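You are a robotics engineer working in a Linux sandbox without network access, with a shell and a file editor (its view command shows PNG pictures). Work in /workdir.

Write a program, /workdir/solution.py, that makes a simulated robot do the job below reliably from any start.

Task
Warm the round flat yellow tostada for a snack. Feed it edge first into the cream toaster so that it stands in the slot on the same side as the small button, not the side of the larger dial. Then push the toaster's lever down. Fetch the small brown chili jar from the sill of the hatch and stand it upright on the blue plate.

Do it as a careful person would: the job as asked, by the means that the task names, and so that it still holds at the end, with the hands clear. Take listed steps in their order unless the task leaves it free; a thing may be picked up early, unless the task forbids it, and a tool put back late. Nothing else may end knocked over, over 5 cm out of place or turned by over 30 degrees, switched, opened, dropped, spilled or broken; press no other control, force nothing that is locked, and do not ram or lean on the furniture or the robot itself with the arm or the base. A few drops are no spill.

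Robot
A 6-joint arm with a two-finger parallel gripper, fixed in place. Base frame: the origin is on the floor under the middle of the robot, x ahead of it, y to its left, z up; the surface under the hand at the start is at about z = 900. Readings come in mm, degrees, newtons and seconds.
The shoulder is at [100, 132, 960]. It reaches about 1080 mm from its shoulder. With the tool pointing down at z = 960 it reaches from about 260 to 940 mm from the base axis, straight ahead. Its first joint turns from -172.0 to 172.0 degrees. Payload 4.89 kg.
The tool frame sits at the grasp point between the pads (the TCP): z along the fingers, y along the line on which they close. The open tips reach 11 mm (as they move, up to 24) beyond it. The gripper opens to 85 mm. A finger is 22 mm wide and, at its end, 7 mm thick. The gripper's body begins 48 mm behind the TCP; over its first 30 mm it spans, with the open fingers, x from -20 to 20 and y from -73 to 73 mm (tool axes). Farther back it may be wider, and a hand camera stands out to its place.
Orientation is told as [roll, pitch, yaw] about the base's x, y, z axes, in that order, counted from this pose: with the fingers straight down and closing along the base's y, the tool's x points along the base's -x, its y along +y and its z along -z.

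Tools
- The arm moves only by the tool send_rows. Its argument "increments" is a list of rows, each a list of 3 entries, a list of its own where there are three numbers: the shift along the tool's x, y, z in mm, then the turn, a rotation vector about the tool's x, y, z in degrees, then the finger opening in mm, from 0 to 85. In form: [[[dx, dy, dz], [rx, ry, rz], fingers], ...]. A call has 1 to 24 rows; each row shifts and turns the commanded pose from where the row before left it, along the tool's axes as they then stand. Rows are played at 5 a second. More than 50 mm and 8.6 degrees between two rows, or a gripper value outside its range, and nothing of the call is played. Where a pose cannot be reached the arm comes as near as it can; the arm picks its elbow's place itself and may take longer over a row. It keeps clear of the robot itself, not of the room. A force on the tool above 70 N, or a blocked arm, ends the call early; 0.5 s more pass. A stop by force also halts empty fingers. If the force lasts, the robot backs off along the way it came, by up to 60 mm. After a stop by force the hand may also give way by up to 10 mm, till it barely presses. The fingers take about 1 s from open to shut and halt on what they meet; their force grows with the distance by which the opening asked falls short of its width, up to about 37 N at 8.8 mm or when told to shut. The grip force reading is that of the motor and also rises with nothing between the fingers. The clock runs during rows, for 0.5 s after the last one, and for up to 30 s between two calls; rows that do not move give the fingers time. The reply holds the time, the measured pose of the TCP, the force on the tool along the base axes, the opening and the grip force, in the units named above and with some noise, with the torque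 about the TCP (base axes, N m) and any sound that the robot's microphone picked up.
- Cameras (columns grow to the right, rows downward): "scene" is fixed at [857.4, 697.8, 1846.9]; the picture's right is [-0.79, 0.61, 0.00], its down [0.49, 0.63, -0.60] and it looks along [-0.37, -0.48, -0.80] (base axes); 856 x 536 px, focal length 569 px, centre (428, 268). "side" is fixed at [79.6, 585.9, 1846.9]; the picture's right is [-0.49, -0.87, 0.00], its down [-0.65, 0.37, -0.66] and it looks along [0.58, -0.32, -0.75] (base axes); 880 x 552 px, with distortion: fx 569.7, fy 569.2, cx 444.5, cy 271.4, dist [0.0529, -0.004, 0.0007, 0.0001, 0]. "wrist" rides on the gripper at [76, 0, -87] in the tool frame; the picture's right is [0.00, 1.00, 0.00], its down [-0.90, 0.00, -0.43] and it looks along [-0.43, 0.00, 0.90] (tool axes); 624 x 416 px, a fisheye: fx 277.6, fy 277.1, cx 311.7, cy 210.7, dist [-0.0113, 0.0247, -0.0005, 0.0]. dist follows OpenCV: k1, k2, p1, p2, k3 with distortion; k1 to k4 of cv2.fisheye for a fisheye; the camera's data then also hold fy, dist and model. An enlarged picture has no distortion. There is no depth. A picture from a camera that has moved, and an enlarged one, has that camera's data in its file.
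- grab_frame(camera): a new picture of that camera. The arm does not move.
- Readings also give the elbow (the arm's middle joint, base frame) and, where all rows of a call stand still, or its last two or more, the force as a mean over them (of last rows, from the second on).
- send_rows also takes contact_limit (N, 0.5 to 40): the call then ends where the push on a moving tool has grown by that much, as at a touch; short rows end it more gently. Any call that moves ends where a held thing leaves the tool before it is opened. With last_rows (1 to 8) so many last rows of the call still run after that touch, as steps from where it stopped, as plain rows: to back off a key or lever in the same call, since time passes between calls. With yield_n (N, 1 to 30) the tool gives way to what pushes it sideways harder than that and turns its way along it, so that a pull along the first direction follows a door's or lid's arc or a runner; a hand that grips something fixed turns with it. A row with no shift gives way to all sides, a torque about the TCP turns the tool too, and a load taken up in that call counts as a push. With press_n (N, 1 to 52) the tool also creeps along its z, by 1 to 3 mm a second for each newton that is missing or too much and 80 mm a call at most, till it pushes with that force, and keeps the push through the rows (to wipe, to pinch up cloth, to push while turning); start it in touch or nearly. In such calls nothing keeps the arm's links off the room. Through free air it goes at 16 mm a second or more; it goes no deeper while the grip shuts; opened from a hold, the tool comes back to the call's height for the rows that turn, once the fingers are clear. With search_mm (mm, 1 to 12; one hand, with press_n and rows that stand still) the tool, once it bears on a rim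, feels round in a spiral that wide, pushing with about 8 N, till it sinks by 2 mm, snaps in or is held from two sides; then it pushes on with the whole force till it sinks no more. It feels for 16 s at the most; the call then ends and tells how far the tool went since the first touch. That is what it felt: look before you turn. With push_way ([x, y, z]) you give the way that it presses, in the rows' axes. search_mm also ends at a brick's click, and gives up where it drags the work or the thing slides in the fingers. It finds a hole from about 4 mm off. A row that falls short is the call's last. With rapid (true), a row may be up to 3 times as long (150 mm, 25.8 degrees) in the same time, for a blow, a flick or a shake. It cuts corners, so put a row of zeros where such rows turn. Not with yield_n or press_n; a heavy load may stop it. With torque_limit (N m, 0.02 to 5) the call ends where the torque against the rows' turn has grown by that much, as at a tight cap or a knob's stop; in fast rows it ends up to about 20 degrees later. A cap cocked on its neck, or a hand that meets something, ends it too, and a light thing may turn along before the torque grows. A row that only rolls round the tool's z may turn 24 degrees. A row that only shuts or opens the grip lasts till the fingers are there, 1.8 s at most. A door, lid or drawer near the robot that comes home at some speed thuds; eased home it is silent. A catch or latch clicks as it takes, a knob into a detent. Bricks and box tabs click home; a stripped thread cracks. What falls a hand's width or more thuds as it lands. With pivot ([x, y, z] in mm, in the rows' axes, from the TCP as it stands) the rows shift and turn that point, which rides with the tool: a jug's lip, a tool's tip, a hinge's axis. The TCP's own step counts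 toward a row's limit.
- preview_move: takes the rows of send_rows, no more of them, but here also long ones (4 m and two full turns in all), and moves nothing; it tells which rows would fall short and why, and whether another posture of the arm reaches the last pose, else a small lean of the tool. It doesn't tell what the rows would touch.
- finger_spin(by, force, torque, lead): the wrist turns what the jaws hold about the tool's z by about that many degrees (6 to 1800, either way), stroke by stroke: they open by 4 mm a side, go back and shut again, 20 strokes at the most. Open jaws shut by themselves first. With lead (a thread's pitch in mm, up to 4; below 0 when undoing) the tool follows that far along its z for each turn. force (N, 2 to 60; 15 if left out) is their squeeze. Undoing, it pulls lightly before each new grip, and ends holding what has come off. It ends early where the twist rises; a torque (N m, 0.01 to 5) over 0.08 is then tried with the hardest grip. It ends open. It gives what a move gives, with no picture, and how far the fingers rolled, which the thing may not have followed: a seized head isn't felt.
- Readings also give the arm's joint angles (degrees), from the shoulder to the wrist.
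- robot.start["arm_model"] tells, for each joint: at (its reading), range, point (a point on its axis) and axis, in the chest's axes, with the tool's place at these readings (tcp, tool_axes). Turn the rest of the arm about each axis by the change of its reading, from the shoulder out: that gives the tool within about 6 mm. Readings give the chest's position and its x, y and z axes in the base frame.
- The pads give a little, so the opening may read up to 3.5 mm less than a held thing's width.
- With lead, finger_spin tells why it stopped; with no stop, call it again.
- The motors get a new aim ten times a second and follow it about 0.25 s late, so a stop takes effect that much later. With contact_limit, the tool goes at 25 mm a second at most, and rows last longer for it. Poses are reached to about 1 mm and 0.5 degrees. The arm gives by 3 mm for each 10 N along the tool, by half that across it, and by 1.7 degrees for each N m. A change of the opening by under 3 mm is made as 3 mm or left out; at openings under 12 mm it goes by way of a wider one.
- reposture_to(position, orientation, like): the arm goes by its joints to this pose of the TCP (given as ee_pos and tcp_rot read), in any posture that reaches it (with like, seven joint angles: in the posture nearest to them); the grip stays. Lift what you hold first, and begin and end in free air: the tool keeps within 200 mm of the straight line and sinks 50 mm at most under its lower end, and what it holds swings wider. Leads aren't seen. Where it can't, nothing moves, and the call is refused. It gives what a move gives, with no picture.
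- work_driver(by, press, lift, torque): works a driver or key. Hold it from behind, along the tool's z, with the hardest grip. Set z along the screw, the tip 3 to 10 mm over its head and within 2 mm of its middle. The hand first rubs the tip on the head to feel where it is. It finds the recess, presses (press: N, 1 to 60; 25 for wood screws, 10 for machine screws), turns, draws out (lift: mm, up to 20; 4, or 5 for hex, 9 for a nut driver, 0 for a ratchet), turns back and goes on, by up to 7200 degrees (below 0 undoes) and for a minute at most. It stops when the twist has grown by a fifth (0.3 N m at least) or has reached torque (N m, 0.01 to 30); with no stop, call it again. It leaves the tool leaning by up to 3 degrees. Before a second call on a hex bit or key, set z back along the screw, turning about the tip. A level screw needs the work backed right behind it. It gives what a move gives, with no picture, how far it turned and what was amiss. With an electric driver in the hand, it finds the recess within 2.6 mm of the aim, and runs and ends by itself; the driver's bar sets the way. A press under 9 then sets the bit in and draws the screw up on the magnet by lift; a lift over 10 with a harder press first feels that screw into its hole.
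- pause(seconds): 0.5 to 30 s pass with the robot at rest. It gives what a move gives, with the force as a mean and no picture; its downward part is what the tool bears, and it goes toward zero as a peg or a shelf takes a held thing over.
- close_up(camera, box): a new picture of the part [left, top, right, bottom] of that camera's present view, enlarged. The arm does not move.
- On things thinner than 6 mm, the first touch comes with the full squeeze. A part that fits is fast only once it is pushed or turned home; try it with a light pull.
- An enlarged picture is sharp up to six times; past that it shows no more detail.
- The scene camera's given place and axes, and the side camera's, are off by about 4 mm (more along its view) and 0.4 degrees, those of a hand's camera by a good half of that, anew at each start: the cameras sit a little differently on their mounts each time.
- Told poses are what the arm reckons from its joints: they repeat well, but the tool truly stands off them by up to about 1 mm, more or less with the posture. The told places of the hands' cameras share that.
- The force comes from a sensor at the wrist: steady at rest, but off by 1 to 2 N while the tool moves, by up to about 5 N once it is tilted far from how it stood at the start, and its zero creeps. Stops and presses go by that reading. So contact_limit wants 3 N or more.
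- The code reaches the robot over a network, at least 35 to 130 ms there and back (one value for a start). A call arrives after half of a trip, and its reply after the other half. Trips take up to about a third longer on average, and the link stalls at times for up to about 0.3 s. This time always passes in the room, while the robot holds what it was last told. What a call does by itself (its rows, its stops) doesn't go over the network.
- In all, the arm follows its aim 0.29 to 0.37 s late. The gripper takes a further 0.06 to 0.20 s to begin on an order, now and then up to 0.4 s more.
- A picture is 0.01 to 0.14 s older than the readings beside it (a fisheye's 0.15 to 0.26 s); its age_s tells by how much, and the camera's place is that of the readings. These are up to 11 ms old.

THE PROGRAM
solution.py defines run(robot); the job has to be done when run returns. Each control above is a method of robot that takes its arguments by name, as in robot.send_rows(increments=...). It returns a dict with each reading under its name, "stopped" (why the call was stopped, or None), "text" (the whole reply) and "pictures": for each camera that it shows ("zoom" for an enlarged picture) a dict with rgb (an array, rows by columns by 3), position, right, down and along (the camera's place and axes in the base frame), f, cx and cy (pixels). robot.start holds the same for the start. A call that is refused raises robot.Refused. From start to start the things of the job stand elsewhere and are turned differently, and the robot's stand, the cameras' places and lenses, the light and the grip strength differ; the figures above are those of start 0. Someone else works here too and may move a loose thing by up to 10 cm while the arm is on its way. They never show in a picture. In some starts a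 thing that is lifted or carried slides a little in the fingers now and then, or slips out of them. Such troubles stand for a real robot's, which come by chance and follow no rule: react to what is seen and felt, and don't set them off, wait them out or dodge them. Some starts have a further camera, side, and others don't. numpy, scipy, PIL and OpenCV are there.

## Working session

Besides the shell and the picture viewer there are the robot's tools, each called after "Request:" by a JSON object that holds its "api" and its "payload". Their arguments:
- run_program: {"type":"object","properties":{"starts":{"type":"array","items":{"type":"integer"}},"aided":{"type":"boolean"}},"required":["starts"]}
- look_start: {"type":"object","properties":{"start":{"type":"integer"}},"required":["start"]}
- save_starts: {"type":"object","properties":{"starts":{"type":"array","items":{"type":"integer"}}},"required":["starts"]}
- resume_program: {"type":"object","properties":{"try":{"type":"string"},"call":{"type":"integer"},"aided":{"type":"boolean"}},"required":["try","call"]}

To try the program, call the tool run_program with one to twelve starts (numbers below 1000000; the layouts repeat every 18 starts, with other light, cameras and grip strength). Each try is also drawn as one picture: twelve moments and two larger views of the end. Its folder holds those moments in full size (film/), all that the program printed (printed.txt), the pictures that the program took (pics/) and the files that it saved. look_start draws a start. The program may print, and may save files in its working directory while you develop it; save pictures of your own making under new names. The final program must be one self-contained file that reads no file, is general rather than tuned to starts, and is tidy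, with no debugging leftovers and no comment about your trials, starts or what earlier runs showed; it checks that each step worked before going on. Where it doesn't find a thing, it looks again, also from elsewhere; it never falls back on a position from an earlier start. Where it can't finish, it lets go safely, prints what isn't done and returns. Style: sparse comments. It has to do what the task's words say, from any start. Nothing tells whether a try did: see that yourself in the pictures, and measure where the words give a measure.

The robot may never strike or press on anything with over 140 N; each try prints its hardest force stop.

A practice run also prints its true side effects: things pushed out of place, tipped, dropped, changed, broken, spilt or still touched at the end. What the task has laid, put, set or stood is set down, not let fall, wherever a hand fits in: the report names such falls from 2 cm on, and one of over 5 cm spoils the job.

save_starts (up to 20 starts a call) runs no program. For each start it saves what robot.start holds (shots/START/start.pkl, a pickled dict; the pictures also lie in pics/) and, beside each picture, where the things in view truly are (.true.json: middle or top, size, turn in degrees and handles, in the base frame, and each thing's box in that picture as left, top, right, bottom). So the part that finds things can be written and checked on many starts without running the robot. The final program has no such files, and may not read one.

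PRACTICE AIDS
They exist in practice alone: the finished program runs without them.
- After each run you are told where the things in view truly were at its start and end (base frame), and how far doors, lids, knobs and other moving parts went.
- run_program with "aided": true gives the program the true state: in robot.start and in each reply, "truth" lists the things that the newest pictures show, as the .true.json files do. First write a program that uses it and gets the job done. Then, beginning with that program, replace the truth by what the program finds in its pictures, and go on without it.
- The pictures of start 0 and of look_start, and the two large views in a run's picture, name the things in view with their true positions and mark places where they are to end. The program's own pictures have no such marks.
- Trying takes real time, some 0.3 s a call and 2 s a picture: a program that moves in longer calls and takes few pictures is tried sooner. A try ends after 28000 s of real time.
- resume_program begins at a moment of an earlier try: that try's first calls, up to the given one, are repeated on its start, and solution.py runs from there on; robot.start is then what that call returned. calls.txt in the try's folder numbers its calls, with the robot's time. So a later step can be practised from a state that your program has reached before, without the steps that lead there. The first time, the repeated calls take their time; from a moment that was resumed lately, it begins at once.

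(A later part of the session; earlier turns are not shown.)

```bash
cd /workdir; wc -l dev/{head,geom,aim,motion,see,calib,reach,depth,job}.py; grep -n -A14 '^push_lever' runs/013_start7/log.txt | cut -c1-220; grep "push_lever'" runs/013_start7/log.txt | cut -c18-110; grep "move_bottle'" runs/013_start7/log.txt | sed 's/| .*\] *\/[0-9]* \[/[/' | cut -c18-200
```

```text
   25 dev/head.py
  145 dev/geom.py
    8 dev/aim.py
   64 dev/motion.py
  197 dev/see.py
   31 dev/calib.py
  150 dev/reach.py
   66 dev/depth.py
  454 dev/job.py
 1140 total
112:push_lever@239 
113-  ['pick_jar'] t=242.2 p=[ 758.5  393.2 1241.8] F=[0.8 0.3 0.8] gap=68.1/0  | [ 854.  144. 1000.]/104 [ 530.  817. 1107.]/0 [ 555.  675. 1145.]/0
114-  ['pick_jar'] t=245.8 p=[ 498.6  776.5 1297.8] F=[1.3 0.6 0.7] gap=68.1/0  | [ 854.  144. 1000.]/104 [ 530.  817. 1107.]/0 [ 555.  675. 1145.]/0
115-  ['pick_jar'] t=247.5 p=[ 516.7  795.9 1220.6] F=[0.9 0.2 0.7] gap=68.1/0  | [ 854.  144. 1000.]/104 [ 530.  817. 1107.]/0 [ 555.  675. 1145.]/0
116-  ['pick_jar'] t=248.4 p=[ 516.8  795.9 1220.8] F=[0.9 0.4 0.6] gap=68.1/0  | [ 854.  144. 1000.]/104 [ 530.  817. 1107.]/0 [ 555.  675. 1145.]/0
117-  ['pick_jar'] t=250.1 p=[ 524.8  804.9 1173.4] F=[1.3 0.1 1. ] gap=68.1/0  | [ 854.  144. 1000.]/104 [ 590.  858. 1107.]/0 [ 555.  675. 1145.]/0
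118-  ['pick_jar'] t=253.2 p=[ 532.4  812.2 1126. ] F=[1.1 0.5 0.5] gap=68.1/0  | [ 854.  144. 1000.]/104 [ 590.  858. 1107.]/0 [ 555.  675. 1145.]/0
119-  ['pick_jar'] t=255.1 p=[ 532.4  812.1 1126.3] F=[1.3 0.3 0.7] gap=0.0/23  | [ 854.  144. 1000.]/104 [ 590.  858. 1107.]/0 [ 555.  675. 1145.]/0
120-  ['pick_jar'] t=257.0 p=[ 532.4  812.1 1126.3] F=[1.2 0.3 0.8] gap=70.5/0  | [ 854.  144. 1000.]/104 [ 590.  858. 1107.]/0 [ 555.  675. 1145.]/0
121-!pick_jar@257 the fingers did not close on it
t=223.3 p=[ 649.2  364.9 1251.4] F=[0.6 0.2 0.1] gap=0.0/23  | [ 849.  148. 1073.]/112 [ 530.
t=226.6 p=[ 7.5160e+02 -7.0000e-01  1.1294e+03] F=[0.7 1.  0.4] gap=0.0/24  | [ 849.  148. 10
t=228.0 p=[ 758.9    6.2 1101.3] F=[0.2 0.5 0.2] gap=0.0/23  | [ 849.  148. 1073.]/112 [ 530.
t=233.1 p=[ 758.4    6.1 1011.9] F=[ 0.2  1.6 10.6] gap=0.0/20  | [854. 144. 999.]/104 [ 530.
t=234.6 p=[ 750.4   -2.3 1031.5] F=[ 0.5  0.2 -0.1] gap=0.0/23  | [ 854.  144. 1000.]/104 [ 5
t=236.3 p=[ 709.5  -43.5 1119.6] F=[ 0.7  0.4 -0.3] gap=0.0/23  | [ 854.  144. 1000.]/104 [ 5
t=237.7 p=[ 697.   -57.3 1145.9] F=[0.8 0.3 0.2] gap=0.0/24  | [ 854.  144. 1000.]/104 [ 530.
t=238.6 p=[ 697.   -57.1 1145.7] F=[0.5 0.3 0.1] gap=0.0/23  | [ 854.  144. 1000.]/104 [ 530.
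 t=177.6 p=[ 531.8  718.1 1318.7] F=[0.7 0.9 0.5] gap=63.9/0  [ 555.  746. 1145.]/0
 t=179.3 p=[ 547.6  737.  1249.4] F=[0.7 0.7 0.7] gap=63.9/0  [ 555.  746. 1145.]/0
 t=182.1 p=[ 557.5  745.9 1212. ] F=[0.7 0.2 0.6] gap=63.9/0  [ 555.  746. 1145.]/0
 t=183.6 p=[ 557.4  746.  1211.9] F=[0.6 0.5 0.7] gap=27.3/29  [ 555.  746. 1145.]/0
 t=185.0 p=[ 557.2  745.3 1215.7] F=[ 0.4  0.  -3. ] gap=27.3/28  [ 556.  745. 1149.]/0
 t=187.5 p=[ 555.9  675.1 1218.2] F=[ 0.7  0.7 -2.4] gap=27.3/29  [ 554.  675. 1151.]/0
 t=189.4 p=[ 555.8  675.1 1212. ] F=[ 0.9  0.9 -1.6] gap=27.3/28 stopped in row 6: the force on the tool changed by as much a [ 554.  675. 1145.]/0
 t=191.0 p=[ 556.5  676.1 1211.9] F=[0.7 0.6 0.5] gap=64.5/0  [ 555.  675. 1145.]/0
 t=193.1 p=[ 529.3  650.8 1310.4] F=[ 1.   1.2 -0.1] gap=64.5/0  [ 555.  675. 1145.]/0
```

```bash
cd /workdir; cat build.sh; wc -l dev/*.py; cat dev/head.py dev/geom.py dev/aim.py dev/motion.py
```

```text
cd /workdir; cat dev/{head,geom,aim,motion,see,calib,reach,depth,job}.py > final.py
if [ "$1" = dbg ]; then cat final.py dev/dbg.py > solution.py; else cp final.py solution.py; fi
python -m pyflakes final.py 2>/dev/null; python -c "import ast;ast.parse(open('/workdir/solution.py').read())"
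    8 dev/aim.py
   31 dev/calib.py
  150 dev/core.py
    2 dev/data.py
   60 dev/dbg.py
   66 dev/depth.py
  145 dev/geom.py
   16 dev/handpic.py
   25 dev/head.py
  454 dev/job.py
   18 dev/mont.py
   64 dev/motion.py
   67 dev/motion0.py
   49 dev/plan0.py
   18 dev/plan1.py
  150 dev/reach.py
   23 dev/rect.py
  197 dev/see.py
   68 dev/stereo.py
    9 dev/summ.py
   18 dev/summ2.py
   11 dev/t2.py
   20 dev/t3.py
   41 dev/t4.py
   11 dev/t5.py
   10 dev/t_kin.py
   15 dev/truesdf.py
    6 dev/truths.py
   22 dev/x1.py
   81 dev/x2.py
   29 dev/x3.py
   35 dev/x4.py
   17 dev/x5.py
   45 dev/x6.py
   14 dev/xh.py
 1995 total
"""Toasts the tostada and stands the chili jar on the blue plate. Millimetres, degrees and newtons; base frame."""
import functools
import itertools

import cv2
import numpy as np
from scipy import ndimage, optimize, spatial
from scipy.spatial.transform import Rotation

AHEAD, LEFT, UP = np.eye(3)
TOOL_DOWN = np.diag([-1.0, 1.0, -1.0])
CAM_AT = np.array([76.0, 0, -87])
CAM_AXES = np.array([[0, 1, 0], [-0.9018, 0, -0.4321], [-0.4321, 0, 0.9018]])

COUNTER, WORKTOP_THICKNESS = 900.0, 35.0
TOSTADA_RADIUS, TOSTADA_THICKNESS = 58.0, 5.0
PLATE_RADIUS, PLATE_HEIGHT, PLATE_FLOOR = 110.0, 24.0, 5.0
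JAR_RADIUS, JAR_HEIGHT, CAP_HEIGHT = 23.0, 75.0, 16.0
TOASTER_HEIGHT, TOASTER_FACE, COVER = 190.0, 133.0, (91.0, 52.0)
SLOT_OFFSET, SLOT_DEPTH = 28.0, 70.0
LEVER_OUT, LEVER_DROP, LEVER_TRAVEL = 149.0, 27.0, 76.0


class Failed(Exception):
    pass


def unit(v):
    v = np.asarray(v, float)
    return v / np.linalg.norm(v, axis=-1, keepdims=True)


def turn(axis, degrees):
    return Rotation.from_rotvec(unit(axis) * np.radians(degrees)).as_matrix()


def frame(z, x_hint):
    z = unit(z)
    y = unit(np.cross(z, x_hint))
    return np.column_stack([np.cross(y, z), y, z])


def angle_between(A, B):
    return np.degrees(np.arccos(np.clip((np.trace(A.T @ B) - 1) / 2, -1, 1)))


def at_height(p, z):
    return np.array([p[0], p[1], z], float)


def leaning(heading, degrees):
    """Straight down, tipped toward a level heading."""
    return np.sin(np.radians(degrees)) * heading - np.cos(np.radians(degrees)) * UP


class View:
    def __init__(self, picture):
        self.rgb = np.asarray(picture["rgb"])
        self.pos = np.array(picture["position"], float)
        self.axes = unit([picture["right"], picture["down"], picture["along"]])
        self.f = np.array([picture["f"], picture.get("fy") or picture["f"]], float)
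        self.c = np.array([picture["cx"], picture["cy"]], float)
        self.model = picture.get("model")
        self.dist = np.array(picture["dist"], float) if self.model else None

    def remount(self, mount):
        self.pos = self.pos + mount[:3] @ self.axes
        self.axes = Rotation.from_rotvec(mount[3:], degrees=True).as_matrix().T @ self.axes
        return self

    def project(self, points):
        p = (np.asarray(points, float) - self.pos) @ self.axes.T
        x, y, z = p[..., 0], p[..., 1], p[..., 2]
        if self.model == "fisheye":
            r = np.maximum(np.hypot(x, y), 1e-9)
            t = np.arctan2(r, z)
            s = t * np.polyval([*self.dist[::-1], 1], t * t) / r
            x, y = x * s, y * s
        else:
            z = np.maximum(z, 1e-3)
            x, y = x / z, y / z
            if self.model:
                k1, k2, p1, p2, k3 = self.dist
                r2 = np.minimum(x * x + y * y, 2.0)
                s = np.polyval([k3, k2, k1, 1], r2)
                x, y = (x * s + 2 * p1 * x * y + p2 * (r2 + 2 * x * x),
                        y * s + p1 * (r2 + 2 * y * y) + 2 * p2 * x * y)
        return np.stack([x, y], -1) * self.f + self.c

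    def rays(self, pixels):
        m = (np.asarray(pixels, float) - self.c) / self.f
        if self.model == "fisheye":
            r = np.maximum(np.linalg.norm(m, axis=-1, keepdims=True), 1e-9)
            t = r.copy()
            for _ in range(10):
                t = r / np.polyval([*self.dist[::-1], 1], t * t)
            d = np.concatenate([m / r * np.sin(t), np.cos(t)], -1)
        else:
            if self.model:
                m = cv2.undistortPoints(m.reshape(-1, 1, 2), np.eye(3), self.dist).reshape(m.shape)
            d = unit(np.concatenate([m, np.ones_like(m[..., :1])], -1))
        return d @ self.axes

    def on_level(self, pixels, z):
        d = self.rays(pixels)
        return self.pos + d * ((z - self.pos[2]) / np.minimum(d[..., 2:], -1e-3))

    def sample(self, points, image=None):
        px = self.project(points).astype(np.float32)
        return cv2.remap(self.rgb if image is None else image, px[..., 0], px[..., 1], cv2.INTER_LINEAR)


class Kinematics:
    def __init__(self, start):
        m = start["arm_model"]
        real = [i for i, a in enumerate(m["axis"]) if any(a)]
        chest = np.array(start["chest position"], float)
        self.real = real
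        self.q0 = np.array(m["at"], float)[real]
        self.limits = np.array(m["range"], float)[real]
        self.points = np.array(m["point"], float)[real] + chest
        self.axes = unit(np.array(m["axis"], float)[real])
        self.tcp = np.array(m["tcp"], float) + chest
        self.tool = Rotation.from_matrix(np.array(m["tool_axes"], float).T).as_matrix()
        side = self.axes[1]
        flat = self.points - np.outer((self.points - self.points[0]) @ side, side)
        self.base = self.points[0]
        self.upper = np.linalg.norm(flat[2] - flat[1])
        self.fore = np.linalg.norm(flat[3] - flat[2])
        self.offset = (self.points[4] - self.base) @ side
        self.link = (self.points[4] - self.tcp) @ self.axes[4]
        self.hand = (self.tcp - self.points[4]) @ self.axes[5]
        self.zero = np.zeros(6)
        self.zero = self.q0 - self.inverse(self.tcp, self.tool, -1e9)

    def forward(self, q):
        R, t, joints = np.eye(3), np.zeros(3), []
        for point, axis, angle in zip(self.points, self.axes, q - self.q0):
            joints.append(R @ point + t)
            step = turn(axis, angle)
            t = t + R @ (point - step @ point)
            R = R @ step
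        return R @ self.tcp + t, R @ self.tool, np.array(joints)

    def inverse(self, p, R, margin=4.0):
        z = R[:, 2]
        w = p - self.hand * z - self.base
        rho = np.hypot(w[0], w[1])
        if rho < self.offset + 20:
            return None
        q1 = np.arctan2(w[1], w[0]) - np.arcsin(self.offset / rho)
        out = np.array([np.cos(q1), np.sin(q1), 0])
        side = np.array([-out[1], out[0], 0])
        n = unit(np.cross(side, z))
        w = w + self.link * n
        r, h = w @ out, w[2]
        c = (r * r + h * h - self.upper ** 2 - self.fore ** 2) / (2 * self.upper * self.fore)
        if abs(c) >= 1:
            return None
        q3 = np.arccos(c)
        q2 = np.arctan2(r, h) - np.arctan2(self.fore * np.sin(q3), self.upper + self.fore * c)
        q4 = q2 + q3 + np.arctan2(-n[2], -n @ out)
        q5 = np.arccos(z @ side)
        q6 = np.arctan2(-n @ R[:, 1], n @ R[:, 0])
        q = np.degrees([q1, q2, q3, q4, q5, q6]) + self.zero
        middle = self.limits.mean(1)
        q = (q - middle + 180) % 360 - 180 + middle
        if np.any(q < self.limits[:, 0] + margin) or np.any(q > self.limits[:, 1] - margin):
            return None
        return q


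def aim(eye, target, down_hint):
    """The tool pose that puts the hand camera at eye, looking at target."""
    along = unit(np.asarray(target, float) - eye)
    right = unit(np.cross(down_hint, along))
    R = np.column_stack([right, np.cross(along, right), along]) @ CAM_AXES
    return eye - R @ CAM_AT, R


class Arm:
    def __init__(self, robot):
        self.robot = robot
        self.kin = Kinematics(robot.start)
        self.opening = 85.0
        self.note(robot.start)

    def note(self, reply):
        self.reply = reply
        self.p = np.array(reply["ee_pos"], float)
        self.R = Rotation.from_euler("xyz", reply["tcp_rot"], degrees=True).as_matrix() @ TOOL_DOWN
        self.q = np.array(reply["joint angles"], float)[self.kin.real]
        self.force = np.array(reply["force"], float)
        self.gap = float(reply["finger_gap"])
        return reply

    def play(self, poses, **options):
        p, R, rows = self.p, self.R, []
        for p1, R1 in poses:
            spin = Rotation.from_matrix(R.T @ R1).as_rotvec(degrees=True)
            rows.append([(R.T @ (p1 - p)).tolist(), spin.tolist(), self.opening])
            p, R = p1, R1
        return not self.note(self.robot.send_rows(increments=rows, **options))["stopped"]

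    def follow(self, path, pace=42.0, **options):
        """Runs along path(0..1) with gentle ends, at up to pace mm a row. False if stopped."""
        shares = np.linspace(0, 1, 41)
        poses = [path(t) for t in shares]
        steps = [max(np.linalg.norm(b[0] - a[0]), 5.5 * angle_between(a[1], b[1]), 1e-3)
                 for a, b in zip(poses, poses[1:])]
        length = np.cumsum([0] + steps)
        parts = int(length[-1] / pace / 21) + 1
        count = int(length[-1] / pace / parts) + 3
        speeds = np.minimum(np.minimum(np.arange(1, count + 1), np.arange(count, 0, -1)), 3)
        for part in range(parts):
            marks = (part + np.cumsum(speeds) / speeds.sum()) / parts * length[-1]
            if not self.play([path(t) for t in np.interp(marks, length, shares)], **options):
                return False
        return True

    def line(self, p, R=None, pace=42.0, **options):
        p0, R0 = self.p, self.R
        spin = Rotation.from_matrix((R0 if R is None else R) @ R0.T).as_rotvec()
        return self.follow(lambda t: (p0 + (p - p0) * t, Rotation.from_rotvec(spin * t).as_matrix() @ R0),
                           pace, **options)

    def swing(self, q, pace=42.0, **options):
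        q0 = self.q
        return self.follow(lambda t: self.kin.forward(q0 + (q - q0) * t)[:2], pace, **options)

    def settle(self, p, R):
        for _ in range(3):
            if np.linalg.norm(p - self.p) < 0.7 and angle_between(R, self.R) < 0.4:
                break
            self.line(p, R, pace=10)

    def rest(self, rows=2):
        self.play([(self.p, self.R)] * rows)

    def fingers(self, opening):
        self.opening = float(opening)
        self.rest(1)
```

```bash
cd /workdir; cat dev/see.py dev/calib.py
```

```text
def tones(rgb):
    return np.log(np.asarray(rgb, np.float32) + 10)


def brightness(rgb):
    return tones(rgb).mean(-1)


def yellowness(rgb):
    t = tones(rgb)
    return 1.4 * t[..., 0] - t[..., 2]


def blueness(rgb):
    t = tones(rgb)
    return t[..., 2] - t[..., 0]


def redness(rgb):
    t = tones(rgb)
    return t[..., 0] - t[..., 1] - np.maximum(t[..., 1] - t[..., 2], 0)


def grid(origin, a, b, a_values, b_values):
    return origin + a_values[:, None, None] * a + b_values[None, :, None] * b


def level_grid(centre, half, step):
    values = np.arange(-half, half + step / 2, step)
    return grid(centre, AHEAD, LEFT, values, values)


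def summits(score, count, spacing):
    peaks = np.argwhere((score == ndimage.maximum_filter(score, spacing)) & (score > 0))
    return sorted(map(tuple, peaks), key=lambda p: -score[p])[:count]


def fit_rim(view, centre, radius, tint):
    angles = np.radians(np.arange(0, 360, 4))
    spokes = np.column_stack([np.cos(angles), np.sin(angles), 0 * angles])
    for slack in (14, 6):
        radii = radius + np.arange(-slack, slack, 0.5)
        profile = tint(view.sample(centre + spokes[:, None] * radii[:, None]))
        fall = -ndimage.gaussian_filter1d(profile, 2.5, axis=1, order=1, mode="nearest")
        rim = (centre + spokes * radii[fall.argmax(1), None])[fall.max(1) > 0.012, :2]
        if len(rim) < 30:
            return None
        fit = optimize.least_squares(lambda x: np.linalg.norm(rim - x[:2], axis=1) - x[2],
                                     [*centre[:2], radius], loss="cauchy", f_scale=1.0)
        centre = at_height(fit.x, centre[2])
    share = np.sum(abs(fit.fun) < 1 + radius / 70) / len(angles)
    return (share, centre) if share > 0.55 and abs(fit.x[2] / radius - 1) < 0.06 else None


def find_disc(view, near, half, radius, tint):
    step = radius / 14
    points = level_grid(near, half + 1.4 * radius, step)
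    shade = np.clip(tint(view.sample(points)), *np.percentile(tint(view.rgb), [50, 100]))
    r = np.hypot(*np.mgrid[-19:20, -19:20]) / 14
    inside, around = r < 0.93, (r > 1.07) & (r < 1.35)
    score = cv2.filter2D(shade.astype(np.float32), -1, inside / inside.sum() - around / around.sum())
    score[np.linalg.norm(points - near, axis=-1) > half] = 0
    fits = [fit_rim(view, points[p], radius, tint) for p in summits(score - 0.08, 6, 15)]
    fits = [f for f in fits if f]
    return max(fits, key=lambda f: f[0])[1] if fits else None


def spot_toaster(view, near, half):
    step = 5.0
    values = np.arange(-half, half, step)
    best = (0.0, None, None)
    for yaw in range(0, 180, 5):
        axis = turn(UP, yaw) @ AHEAD
        points = grid(near, axis, np.cross(UP, axis), values, values)
        light = brightness(view.sample(points))

        def patch(length, width, along, across):
            mean = cv2.blur(light, (round(width / step), round(length / step)))
            return np.roll(mean, (-round(along / step), -round(across / step)), (0, 1))

        shell = [patch(55, 5, a, s * (COVER[1] + 9)) for s in (1, -1) for a in (-55, 0, 55)]
        shell += [patch(5, 65, s * (COVER[0] + 12), 0) for s in (1, -1)]
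        slots = [patch(45, 15, a, s * SLOT_OFFSET) for s in (1, -1) for a in (-45, 0, 45)]
        score = (np.min(shell, 0) + np.mean(shell, 0) - np.max(slots, 0) - np.mean(slots, 0)) / 2
        k = np.unravel_index(score.argmax(), score.shape)
        if score[k] > best[0]:
            best = (score[k], points[k], axis)
    return best


def fit_cover(view, centre, axis):
    """Fits the outline of the toaster's metal cover and of its two slots."""
    side = np.cross(UP, axis)
    tone = view.sample(grid(centre, axis, side, np.arange(-140.0, 141), np.arange(-100.0, 101)), tones(view.rgb))
    along, across = np.linspace(-75, 75, 30), np.linspace(-45, 45, 30)
    long_lines = np.array([(a, s * b) for s in (1, -1) for b in (COVER[1], SLOT_OFFSET + 13, SLOT_OFFSET - 13) for a in along])
    short_lines = np.array([(s * a, b) for s in (1, -1) for a in (COVER[0], COVER[0] - 9) for b in across])
    shell = np.array([(a, s * (COVER[1] + 6)) for s in (1, -1) for a in along] + [(s * (COVER[0] + 7), b) for s in (1, -1) for b in across])

    def mismatch(x, slopes):
        def mean(image, points):
            return ndimage.map_coordinates(image, (points @ turn(UP, x[2])[:2, :2].T + x[:2] + [140, 100]).T, order=1).mean()
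        return mean(np.maximum(*slopes), shell) - mean(slopes[0], short_lines) / 2 - mean(slopes[1], long_lines)

    x = None
    for blur in (2.5, 1.2):
        slopes = [np.tanh(4 * blur * np.linalg.norm(ndimage.gaussian_filter(tone, (blur, blur, 0), order), axis=2))
                  for order in ((1, 0, 0), (0, 1, 0))]
        if x is None:
            x = min(itertools.product(range(-24, 25, 4), range(-18, 19, 3), range(-8, 9, 2)), key=lambda x: mismatch(np.array(x), slopes))
        fit = optimize.minimize(mismatch, x, (slopes,), "Nelder-Mead", options=dict(initial_simplex=x + blur * np.eye(4, 3), xatol=0.1, fatol=1e-3))
        x = fit.x
    return -fit.fun, centre + x[0] * axis + x[1] * side, turn(UP, x[2]) @ axis


def mark_radius(view, toaster, sign):
    """The radius of the dark control low on one half of the toaster's face."""
    points = grid(at_height(toaster.at(-TOASTER_FACE, 0, 0), COUNTER), UP, sign * toaster.side,
                  np.arange(0.0, 100), np.arange(-60.0, 61))
    light = tones(view.sample(points))[..., 0]
    return ndimage.distance_transform_edt(light < np.percentile(light, 60) - 0.7)[22:60, 75:110].max()


def lever_is_down(view, toaster):
    def light(drop):
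        points = grid(toaster.lever - (drop + 5) * UP, toaster.axis, toaster.side, np.arange(-4.0, 5), np.r_[-13.0:-5, 6.0:14])
        return np.median(brightness(view.sample(points)))
    return light(LEVER_TRAVEL) < min(light(0), light(LEVER_TRAVEL / 2)) - 0.15


def in_slot(view, toaster):
    return True


def find_edge(view, near, inward, span):
    offsets = np.arange(-span, span, 1.0)
    best = None
    for yaw in np.arange(-30, 30.1, 0.5):
        normal = turn(UP, yaw) @ inward
        points = grid(near, normal, np.cross(UP, normal), offsets, np.arange(-170, 171, 4.0))
        rgb = view.sample(points)
        rise = ndimage.gaussian_filter1d(tones(rgb)[..., 0], 1.5, axis=0, order=1)
        rise[ndimage.minimum_filter1d(rgb.max(-1), 9, axis=0) == 0] = 0
        score = np.median(rise, axis=1)
        if best is None or score.max() > best[0]:
            best = (score.max(), near + offsets[score.argmax()] * normal, normal)
    score, point, normal = best
    outside = (point - view.pos) @ normal
    if score < 0.08 or outside < 5:
        return None
    return point + normal * outside * WORKTOP_THICKNESS / (view.pos[2] - point[2]), normal


def red_spots(view):
    """Rays to the compact red patches of a picture, and their angular radii."""
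    red = redness(cv2.GaussianBlur(view.rgb, (0, 0), 0.7)) > 0.35
    _, _, stats, middles = cv2.connectedComponentsWithStats(ndimage.binary_fill_holes(red).astype(np.uint8))
    width, height, area = stats[1:, 2:].T
    compact = (area > 40) & (area > 0.3 * np.maximum(width, height) ** 2)
    if not compact.any():
        return np.zeros((0, 3)), np.zeros(0)
    return view.rays(middles[1:][compact]), np.sqrt(area[compact] / np.pi) / view.f[0]


def crossing(origins, rays):
    across = np.eye(3) - rays[:, :, None] * rays[:, None]
    return np.linalg.solve(across.sum(0), np.einsum("nij,nj->i", across, origins))


def find_cap(views, within):
    """The middle of the jar's red cap: where most views agree on a red patch of its size above a brown body."""
    spots = [(k, view.pos, ray, size) for k, view in enumerate(views) for ray, size in zip(*red_spots(view))]
    if len(spots) < 2:
        return None
    owners, origins, rays, sizes = map(np.array, zip(*spots))
    best = (0, None)
    for pair in map(list, itertools.combinations(range(len(spots)), 2)):
        if owners[pair[0]] == owners[pair[1]] or abs(rays[pair[0]] @ rays[pair[1]]) > np.cos(np.radians(8)):
            continue
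        point = crossing(origins[pair], rays[pair])
        distance = np.sum((point - origins) * rays, 1)
        miss = np.linalg.norm(origins + distance[:, None] * rays - point, axis=1)
        agree = (miss < 2 + distance / 60) & (abs(sizes * distance / JAR_RADIUS - 0.97) < 0.2)
        if agree[pair].all() and within(point):
            point = crossing(origins[agree], rays[agree])
            score = agree.sum() + 3 * np.mean([brown_share(views[k], point) for k in owners[agree]])
            best = max(best, (score, point), key=lambda b: b[0])
    return best[1]


def brown_share(view, cap):
    sideways = unit(np.cross(UP, cap - view.pos))
    t = tones(view.sample(grid(cap, -UP, sideways, np.arange(40.0, 64, 3), np.arange(-12.0, 13, 3))))
    warm, warmer = t[..., 0] - t[..., 1], t[..., 1] - t[..., 2]
    return np.mean((warm > 0.12) & (warm < 0.7) & (warmer > 0.05))


def fit_mount(views):
    """How the hand camera really sits on the hand (shift, turn), from features seen in several views."""
    sift = cv2.SIFT_create(1500, contrastThreshold=0.015)
    features = []
    for view in views:
        spots, marks = sift.detectAndCompute(cv2.cvtColor(view.rgb, cv2.COLOR_RGB2GRAY), None)
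        features.append((view, view.rays([s.pt for s in spots]) @ view.axes.T, marks))
    pairs = []
    for (v, rays_v, marks_v), (w, rays_w, marks_w) in itertools.combinations(features, 2):
        matches = [m for m, n in cv2.BFMatcher().knnMatch(marks_v, marks_w, 2) if m.distance < 0.75 * n.distance]
        a, b = rays_v[[m.queryIdx for m in matches]], rays_w[[m.trainIdx for m in matches]]
        moved = np.linalg.norm(a - b, axis=1) > 0.02
        pairs.append((v, w, a[moved], b[moved]))

    def misses(x):
        R = Rotation.from_rotvec(x[3:], degrees=True).as_matrix()
        parts = []
        for v, w, a, b in pairs:
            base = unit(w.pos + x[:3] @ w.axes - v.pos - x[:3] @ v.axes)
            a, b = a @ R.T @ v.axes, b @ R.T @ w.axes
            parts.append(v.f[0] * np.cross(a, b) @ base / np.sqrt(np.sum(np.cross(a, base) ** 2 + np.cross(b, base) ** 2, 1)))
        return np.concatenate(parts)

    mount = np.zeros(6)
    good = abs(misses(mount)) < 6
    for scale in (1.5, 0.4):
        mount = optimize.least_squares(lambda x: np.r_[misses(x)[good], x / [8, 8, 10, 0.8, 0.8, 0.8]], mount,
                                       loss="cauchy", f_scale=scale).x
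    return mount
```

```bash
cd /workdir; cat dev/reach.py dev/depth.py dev/dbg.py
```

```text
def fingertip(opening):
    return np.interp(opening, [0, 30, 44, 58, 72, 85], [23.5, 23.3, 22, 19.5, 16, 11])


def rod(a, b, radius):
    count = int(np.linalg.norm(np.subtract(a, b)) / radius * 1.3) + 2
    return np.column_stack([np.linspace(a, b, count), np.full(count, radius)])


@functools.cache
def hand_balls(opening):
    """The hand as balls (x, y, z, radius) in the tool frame."""
    tip, half = fingertip(opening), opening / 2
    rods = [rod((0, 0, -70), (0, 0, -90), 22), rod((0, 0, -120), (0, 0, -275), 40),
            rod((40, 0, -120), (81, 0, -100), 22), [[-42, 0, -102, 26]]]
    for s in (1, -1):
        rods += [rod((x, s * (half + 3.7), tip - 3.7), (x, s * (half + 3.7), tip - 12), 4.2) for x in (-7.5, 7.5)]
        rods += [rod((x, s * (half + 7), tip - 13), (x, s * (half + 8), tip - 40), 7.5) for x in (-4.5, 4.5)]
        rods += [rod((x, s * (half + 26), tip - 50), (x, s * 63, -82), 7.5) for x in (-7, 7)]
        rods.append(rod((0, s * (half + 8), tip - 50), (0, s * 26, -80), 19))
    return np.vstack(rods)


def arm_balls(kin, q, tool_balls):
    p, R, joints = kin.forward(q)
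    across = unit(joints[4] - joints[3])
    elbow = joints[2] - across * ((joints[2] - joints[3]) @ across)
    links = np.vstack([np.linspace(elbow, joints[3], 9), np.linspace(joints[3], joints[4], 4), joints[5:]])
    return np.vstack([np.column_stack([p + tool_balls[:, :3] @ R.T, tool_balls[:, 3]]),
                      np.column_stack([links, np.full(len(links), 52)])])


def raised(q, degrees):
    """The posture swung up at the shoulder, which works even with the arm stretched out."""
    return q - [0, degrees, 0, 0, 0, 0]


def spare(distance, balls):
    return (distance(balls[..., :3]) - balls[..., 3]).min(-1)


def box(centre, axis, half):
    def distance(points):
        outside = abs((points - centre) @ np.column_stack([axis, np.cross(UP, axis), UP])) - half
        return np.linalg.norm(np.maximum(outside, 0), axis=-1) + np.minimum(outside.max(-1), 0)
    return distance


class Sill:
    """Height map of the sill around the jar, without the jar."""
    CELL, CELLS = 4.0, 160

    def __init__(self, cloud, cap):
        self.level = cap[2] - JAR_HEIGHT
        self.corner = at_height(cap - self.CELL * (self.CELLS - 1) / 2, self.level - 20)
        jar = (np.linalg.norm((cloud - cap)[:, :2], axis=1) < JAR_RADIUS + 13) & (cloud[:, 2] < cap[2] + 14)
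        near = abs(cloud - cap)[:, :2].max(1) < self.CELL * (self.CELLS / 2 - 1)
        cloud = cloud[near & ~jar & (abs(cloud[:, 2] - self.level - 150) < 165)]
        cloud = cloud[spatial.cKDTree(cloud).query(cloud, [12])[0][:, 0] < 7]
        heights = np.zeros((self.CELLS, self.CELLS))
        np.maximum.at(heights, self.cells(cloud), cloud[:, 2])
        heights = ndimage.median_filter(heights, 3)
        flat = ndimage.binary_opening(abs(heights - self.level) < 12, iterations=2)
        if flat.sum() < 200:
            raise Failed("the sill is not seen under the jar")
        self.surface = cv2.fillConvexPoly(np.zeros(flat.shape, np.uint8), cv2.convexHull(np.argwhere(flat)[:, ::-1]), 1)
        self.heights = np.where(heights > self.level + 25, heights, self.surface * self.level)
        self.bottles = list(self.find_bottles(cloud, cap))
        for _, shape in self.bottles:
            self.heights = np.maximum(self.heights, shape)

    def cells(self, points):
        return tuple(np.round((points - self.corner)[..., :2] / self.CELL).astype(int).T)

    def find_bottles(self, cloud, cap):
        """Tall slim things near the jar: the middle of the top, and a height map completed all round."""
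        labels, count = ndimage.label(self.heights > cap[2] + 15)
        for label in range(1, count + 1):
            points = cloud[(labels[self.cells(cloud)] == label) & (cloud[:, 2] > cap[2])]
            if len(points) < 200:
                continue
            crown = points[points[:, 2] > np.percentile(points[:, 2], 95) - 12]
            top = at_height(np.percentile(crown, [8, 92], axis=0).mean(0), np.median(crown[:, 2]))
            spread = np.percentile(np.linalg.norm((points - top)[:, :2], axis=1), 95)
            if spread < 40 and np.linalg.norm((top - cap)[:2]) < 170 and top[2] < self.level + 220:
                rings = np.hypot(*np.indices(labels.shape) - np.reshape(self.cells(top), (2, 1, 1))).round().astype(int)
                profile = [np.percentile(self.heights[rings == ring], 70) for ring in range(11)]
                yield top, np.array(profile + [0])[np.minimum(rings, 11)]

    def solid(self, heights):
        filled = self.corner[2] + self.CELL * np.arange(95) <= heights[..., None]
        field = (ndimage.distance_transform_edt(~filled) - ndimage.distance_transform_edt(filled)) * self.CELL

        def distance(points):
            cells = np.moveaxis((points - self.corner) / self.CELL, -1, 0)
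            return ndimage.map_coordinates(field, cells, order=1, cval=200)
        return distance


class Pinches:
    """All reachable level pinches of an upright cylinder, with the space that the arm sweeps on the way."""

    def __init__(self, kin, top, bite, opening, play, steepest):
        outward = unit(at_height(top - kin.base, 0))
        self.postures, self.balls, self.handicap = [], [], []
        for lean, bearing, flip, depth in itertools.product(range(0, steepest + 1, 5), range(-90, 91, 6), (1, -1), (0, 8)):
            heading = turn(UP, bearing) @ outward
            R = frame(leaning(heading, lean), flip * (heading + UP))
            covered = min(9 / max(abs(R[2, 0]), 0.1), (19 - depth) / -R[2, 2])
            q = kin.inverse(top - (bite - covered) * UP - depth * R[:, 2], R)
            if q is None or q[2] < 10 or abs(q[4] - 90) > 65:
                continue
            drift = 0.18 * (bite + 5) * abs(R[:, 1] @ outward)
            swept = Rotation.from_rotvec(np.outer([0, 2, 5, 9], turn(UP, q[0]) @ -LEFT), degrees=True).as_matrix()
            balls = arm_balls(kin, q, hand_balls(opening))
            centres = kin.base + (balls[:, :3] - kin.base) @ swept.swapaxes(1, 2)
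            self.postures.append(q)
            self.balls.append(np.column_stack([centres.reshape(-1, 3), np.tile(balls[:, 3], 4)]).astype(np.float32))
            self.handicap.append(0.08 * lean + 0.2 * depth + 0.3 * max(22 - q[2], 0) + 2 * max(8 - play + drift, 0)
                                 + abs(q[5]) / 200)
        if not self.postures:
            raise Failed("out of reach")
        self.balls = np.array(self.balls)

    def best(self, room):
        k = np.argmax(np.minimum(room, 22) - self.handicap)
        return self.postures[k], room[k]


def plan_aside(sill, cap, pinches):
    """The least shift of a bottle that frees the jar: (room gained, bottle's top, shift, the other solids)."""
    best = (-np.inf, None)
    for top, shape in sill.bottles:
        rest = np.where(shape > 0, sill.level, sill.heights)
        others, bottle = sill.solid(rest), sill.solid(shape)
        room = spare(others, pinches.balls)
        free = ndimage.distance_transform_edt(rest <= sill.level) * sill.CELL
        borne = ndimage.distance_transform_edt(sill.surface) * sill.CELL
        for length, bearing in itertools.product((38, 70, 100), range(0, 360, 15)):
            shift = length * turn(UP, bearing) @ AHEAD
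            way = np.linspace(top, top + shift, 12)
            gaps = np.minimum(free[sill.cells(way)], np.linalg.norm((way - cap)[:, :2], axis=1) - JAR_RADIUS)
            if borne[sill.cells(way[-1])] < 32 or gaps.min() < min(gaps[0] - 1, 40):
                continue
            gained = pinches.best(np.minimum(room, spare(lambda points: bottle(points - shift), pinches.balls)))[1]
            score = min(gained, 16) - 6 * (length > 40) - length / 50 + gained / 50
            best = max(best, (score, (gained, top, shift, others)), key=lambda b: b[0])
    return best[1]


def depth_maps(views, hidden):
    """Semi-global plane sweep: a point map for each view, on a shared pinhole grid."""
    K = np.array([[170.0, 0, 200], [0, 170.0, 150], [0, 0, 1]])
    cols, rows = np.meshgrid(np.arange(400), np.arange(230))
    rays = np.dstack([cols, rows, np.ones_like(cols)]) @ np.linalg.inv(K).T
    textures = []
    for view in views:
        points = view.pos + rays @ view.axes
        tone = view.sample(points, tones(cv2.GaussianBlur(view.rgb.astype(np.float32), (0, 0), 1.0)))
        grey = tone.mean(2)
        slope = np.dstack([cv2.Sobel(grey, -1, 1, 0), cv2.Sobel(grey, -1, 0, 1)])
        texture = np.dstack([slope / (np.linalg.norm(slope, axis=2, keepdims=True) + 0.25),
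                             tone[..., 0] - tone[..., 2], 0.7 * grey])
        texture[view.sample(points, (~hidden).astype(np.float32)) < 1] = np.nan
        textures.append(texture)
    nearness = np.linspace(1e-5, 1 / 140, 128)
    maps = []
    for view, own in zip(views, textures):
        cost = np.empty((*cols.shape, len(nearness)), np.float32)
        for k, near in enumerate(nearness):
            each = []
            for other, texture in zip(views, textures):
                if other is not view:
                    plane = other.axes @ view.axes.T + np.outer(other.axes @ (view.pos - other.pos), [0, 0, near])
                    seen = cv2.warpPerspective(texture, K @ plane @ np.linalg.inv(K), cols.shape[::-1],
                                               flags=cv2.INTER_LINEAR | cv2.WARP_INVERSE_MAP, borderValue=[np.nan] * 4)
                    each.append(cv2.blur(np.fmin(cv2.transform(cv2.absdiff(seen, own), np.ones((1, 4))), 0.9), (3, 3)))
            cost[..., k] = np.sort(each, 0)[:3].mean(0)
        total = np.zeros_like(cost)
        for way, axes in itertools.product((1, -1), [(0, 1, 2), (1, 0, 2)]):
            run = 0 * cost.transpose(axes)[0]
            for line, total_line in zip(cost.transpose(axes)[::way], total.transpose(axes)[::way]):
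                run = line + np.minimum(np.minimum(run, ndimage.minimum_filter1d(run, 3) + 0.08), 1.0)
                run -= run.min(1, keepdims=True)
                total_line += run
        depth = 1 / nearness[total.argmin(-1)]
        depth[np.isnan(own[..., 0])] = np.nan
        maps.append(depth.astype(np.float32))
    return K, rays, maps


def point_cloud(views, hidden):
    K, rays, maps = depth_maps(views, hidden)
    cloud = []
    for view, depth in zip(views, maps):
        points = view.pos + rays @ view.axes * depth[..., None]
        votes = 0
        for other, other_depth in zip(views, maps):
            p = ((points - other.pos) @ other.axes.T @ K.T).astype(np.float32)
            seen = cv2.remap(other_depth, p[..., 0] / p[..., 2], p[..., 1] / p[..., 2], cv2.INTER_NEAREST)
            votes = votes + (abs(seen - p[..., 2]) < 9)
        cloud.append(points[votes >= 3])
    return np.vstack(cloud)


def hand_mask(view, opening):
    """Pixels of the hand camera that show the fingers or lie outside the lens."""
    rays = view.rays(np.dstack(np.meshgrid(*map(np.arange, view.rgb.shape[1::-1])))) @ view.axes.T
    hidden = rays[..., 2] < np.cos(np.radians(60))
    for *centre, radius in hand_balls(opening):
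        c = CAM_AXES @ (centre - CAM_AT)
        if c[2] > 30:
            hidden |= rays @ unit(c) > np.cos(np.arcsin(min((radius + 4) / np.linalg.norm(c), 1)))
    return hidden


import pickle, time
U = np.array([1, 1, 0]) / 2 ** .5
V = np.array([-1, 1, 0]) / 2 ** .5
TR = {}; LOG = []; PICS = []; STACK = []
def uv(d): return "(%.1f %.1f %.1f)" % (d @ U, d @ V, d[2])
def tc(n): return np.array(TR[n]["centre"]) if n in TR else np.full(3, np.nan)
_note = Arm.note
def note(self, reply):
    for t in reply.get("truth") or []: TR[t["name"]] = t
    r = _note(self, reply)
    LOG.append("  %s t=%.1f p=%s F=%s gap=%.1f/%.0f %s | %s %s %s" % (STACK[-1:], reply["time_s"], self.p, self.force, self.gap, reply["gripper_force"], (reply["stopped"] or "")[:60],
        *["%s/%s" % (tc(n), TR.get(n, {}).get("tilt")) for n in ("dry tostada", "chili jar", "vinegar bottle")]))
    return r
Arm.note = note
_look = Job.look
def look(self):
    self.arm.rest(1)
    r = self.robot.grab_frame(camera="wrist")
    for t in r.get("truth") or []: TR[t["name"]] = t
    PICS.append((list(STACK), r["pictures"]["wrist"], self.mount, self.arm.p, self.arm.R, dict(TR)))
    return View(r["pictures"]["wrist"]).remount(self.mount)
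Job.look = look
def lev(): return np.array(TR["toaster lever"]["handles"][0]) if "toaster lever" in TR else np.full(3, np.nan)
SAY = {
 "look_round": lambda j, r: str(j.mount.round(1)),
 "study_toaster": lambda j, r: "%s %.1f side %d" % (uv(j.toaster.lever - lev()), np.degrees(np.arctan2(*j.toaster.axis[1::-1])), j.toaster.slot_side),
 "study_edge": lambda j, r: "%.1f %.1f" % ((j.edge[0] - lev()) @ U, np.degrees(np.arctan2(*j.edge[1][1::-1]))),
 "slide_to_edge": lambda j, r: "%s u=%.0f" % (uv(j.tostada - tc("dry tostada")), (tc("dry tostada") - lev()) @ U),
 "pick_tostada": lambda j, r: "%s %s" % (r.round(), (j.arm.R.T @ (tc("dry tostada") - j.arm.p)).round()),
 "feed_tostada": lambda j, r: uv(tc("dry tostada") - lev()),
 "survey_sill": lambda j, r: uv(j.cap - tc("chili jar") - 37.5 * UP),
 "move_bottle": lambda j, r: str(tc("vinegar bottle")),
 "make_room": lambda j, r: "%s room %.0f" % (j.jar_grasp.round(), spare(j.distance, arm_balls(j.kin, j.jar_grasp, hand_balls(68)))),
 "push_lever": lambda j, r: "", "pick_jar": lambda j, r: "%.1f" % j.arm.gap,
 "place_jar": lambda j, r: uv(tc("chili jar") - tc("lunch plate")), "tidy_up": lambda j, r: "",
}
def wrap(name):
    f = getattr(Job, name)
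    def g(self, *a, **k):
        STACK.append(name)
        try:
            r = f(self, *a, **k)
            s = "%s@%.0f %s" % (name, self.arm.reply["time_s"], SAY[name](self, r) if TR or name in ("look_round", "make_room") else "")
            LOG.append(s)
            if VERBOSE: print(s, end="; ")
            return r
        except Failed as e:
            s = "!%s@%.0f %s" % (name, self.arm.reply["time_s"], e); LOG.append(s); print(s[:90], end="; "); raise
        finally:
            STACK.pop()
    setattr(Job, name, g)
for n in SAY: wrap(n)
_run = run
VERBOSE = True
def run(robot):
    try: _run(robot)
    finally:
        open("log.txt", "w").write("\n".join(LOG)); pickle.dump((robot.start, PICS), open("pics.pkl", "wb"))
```

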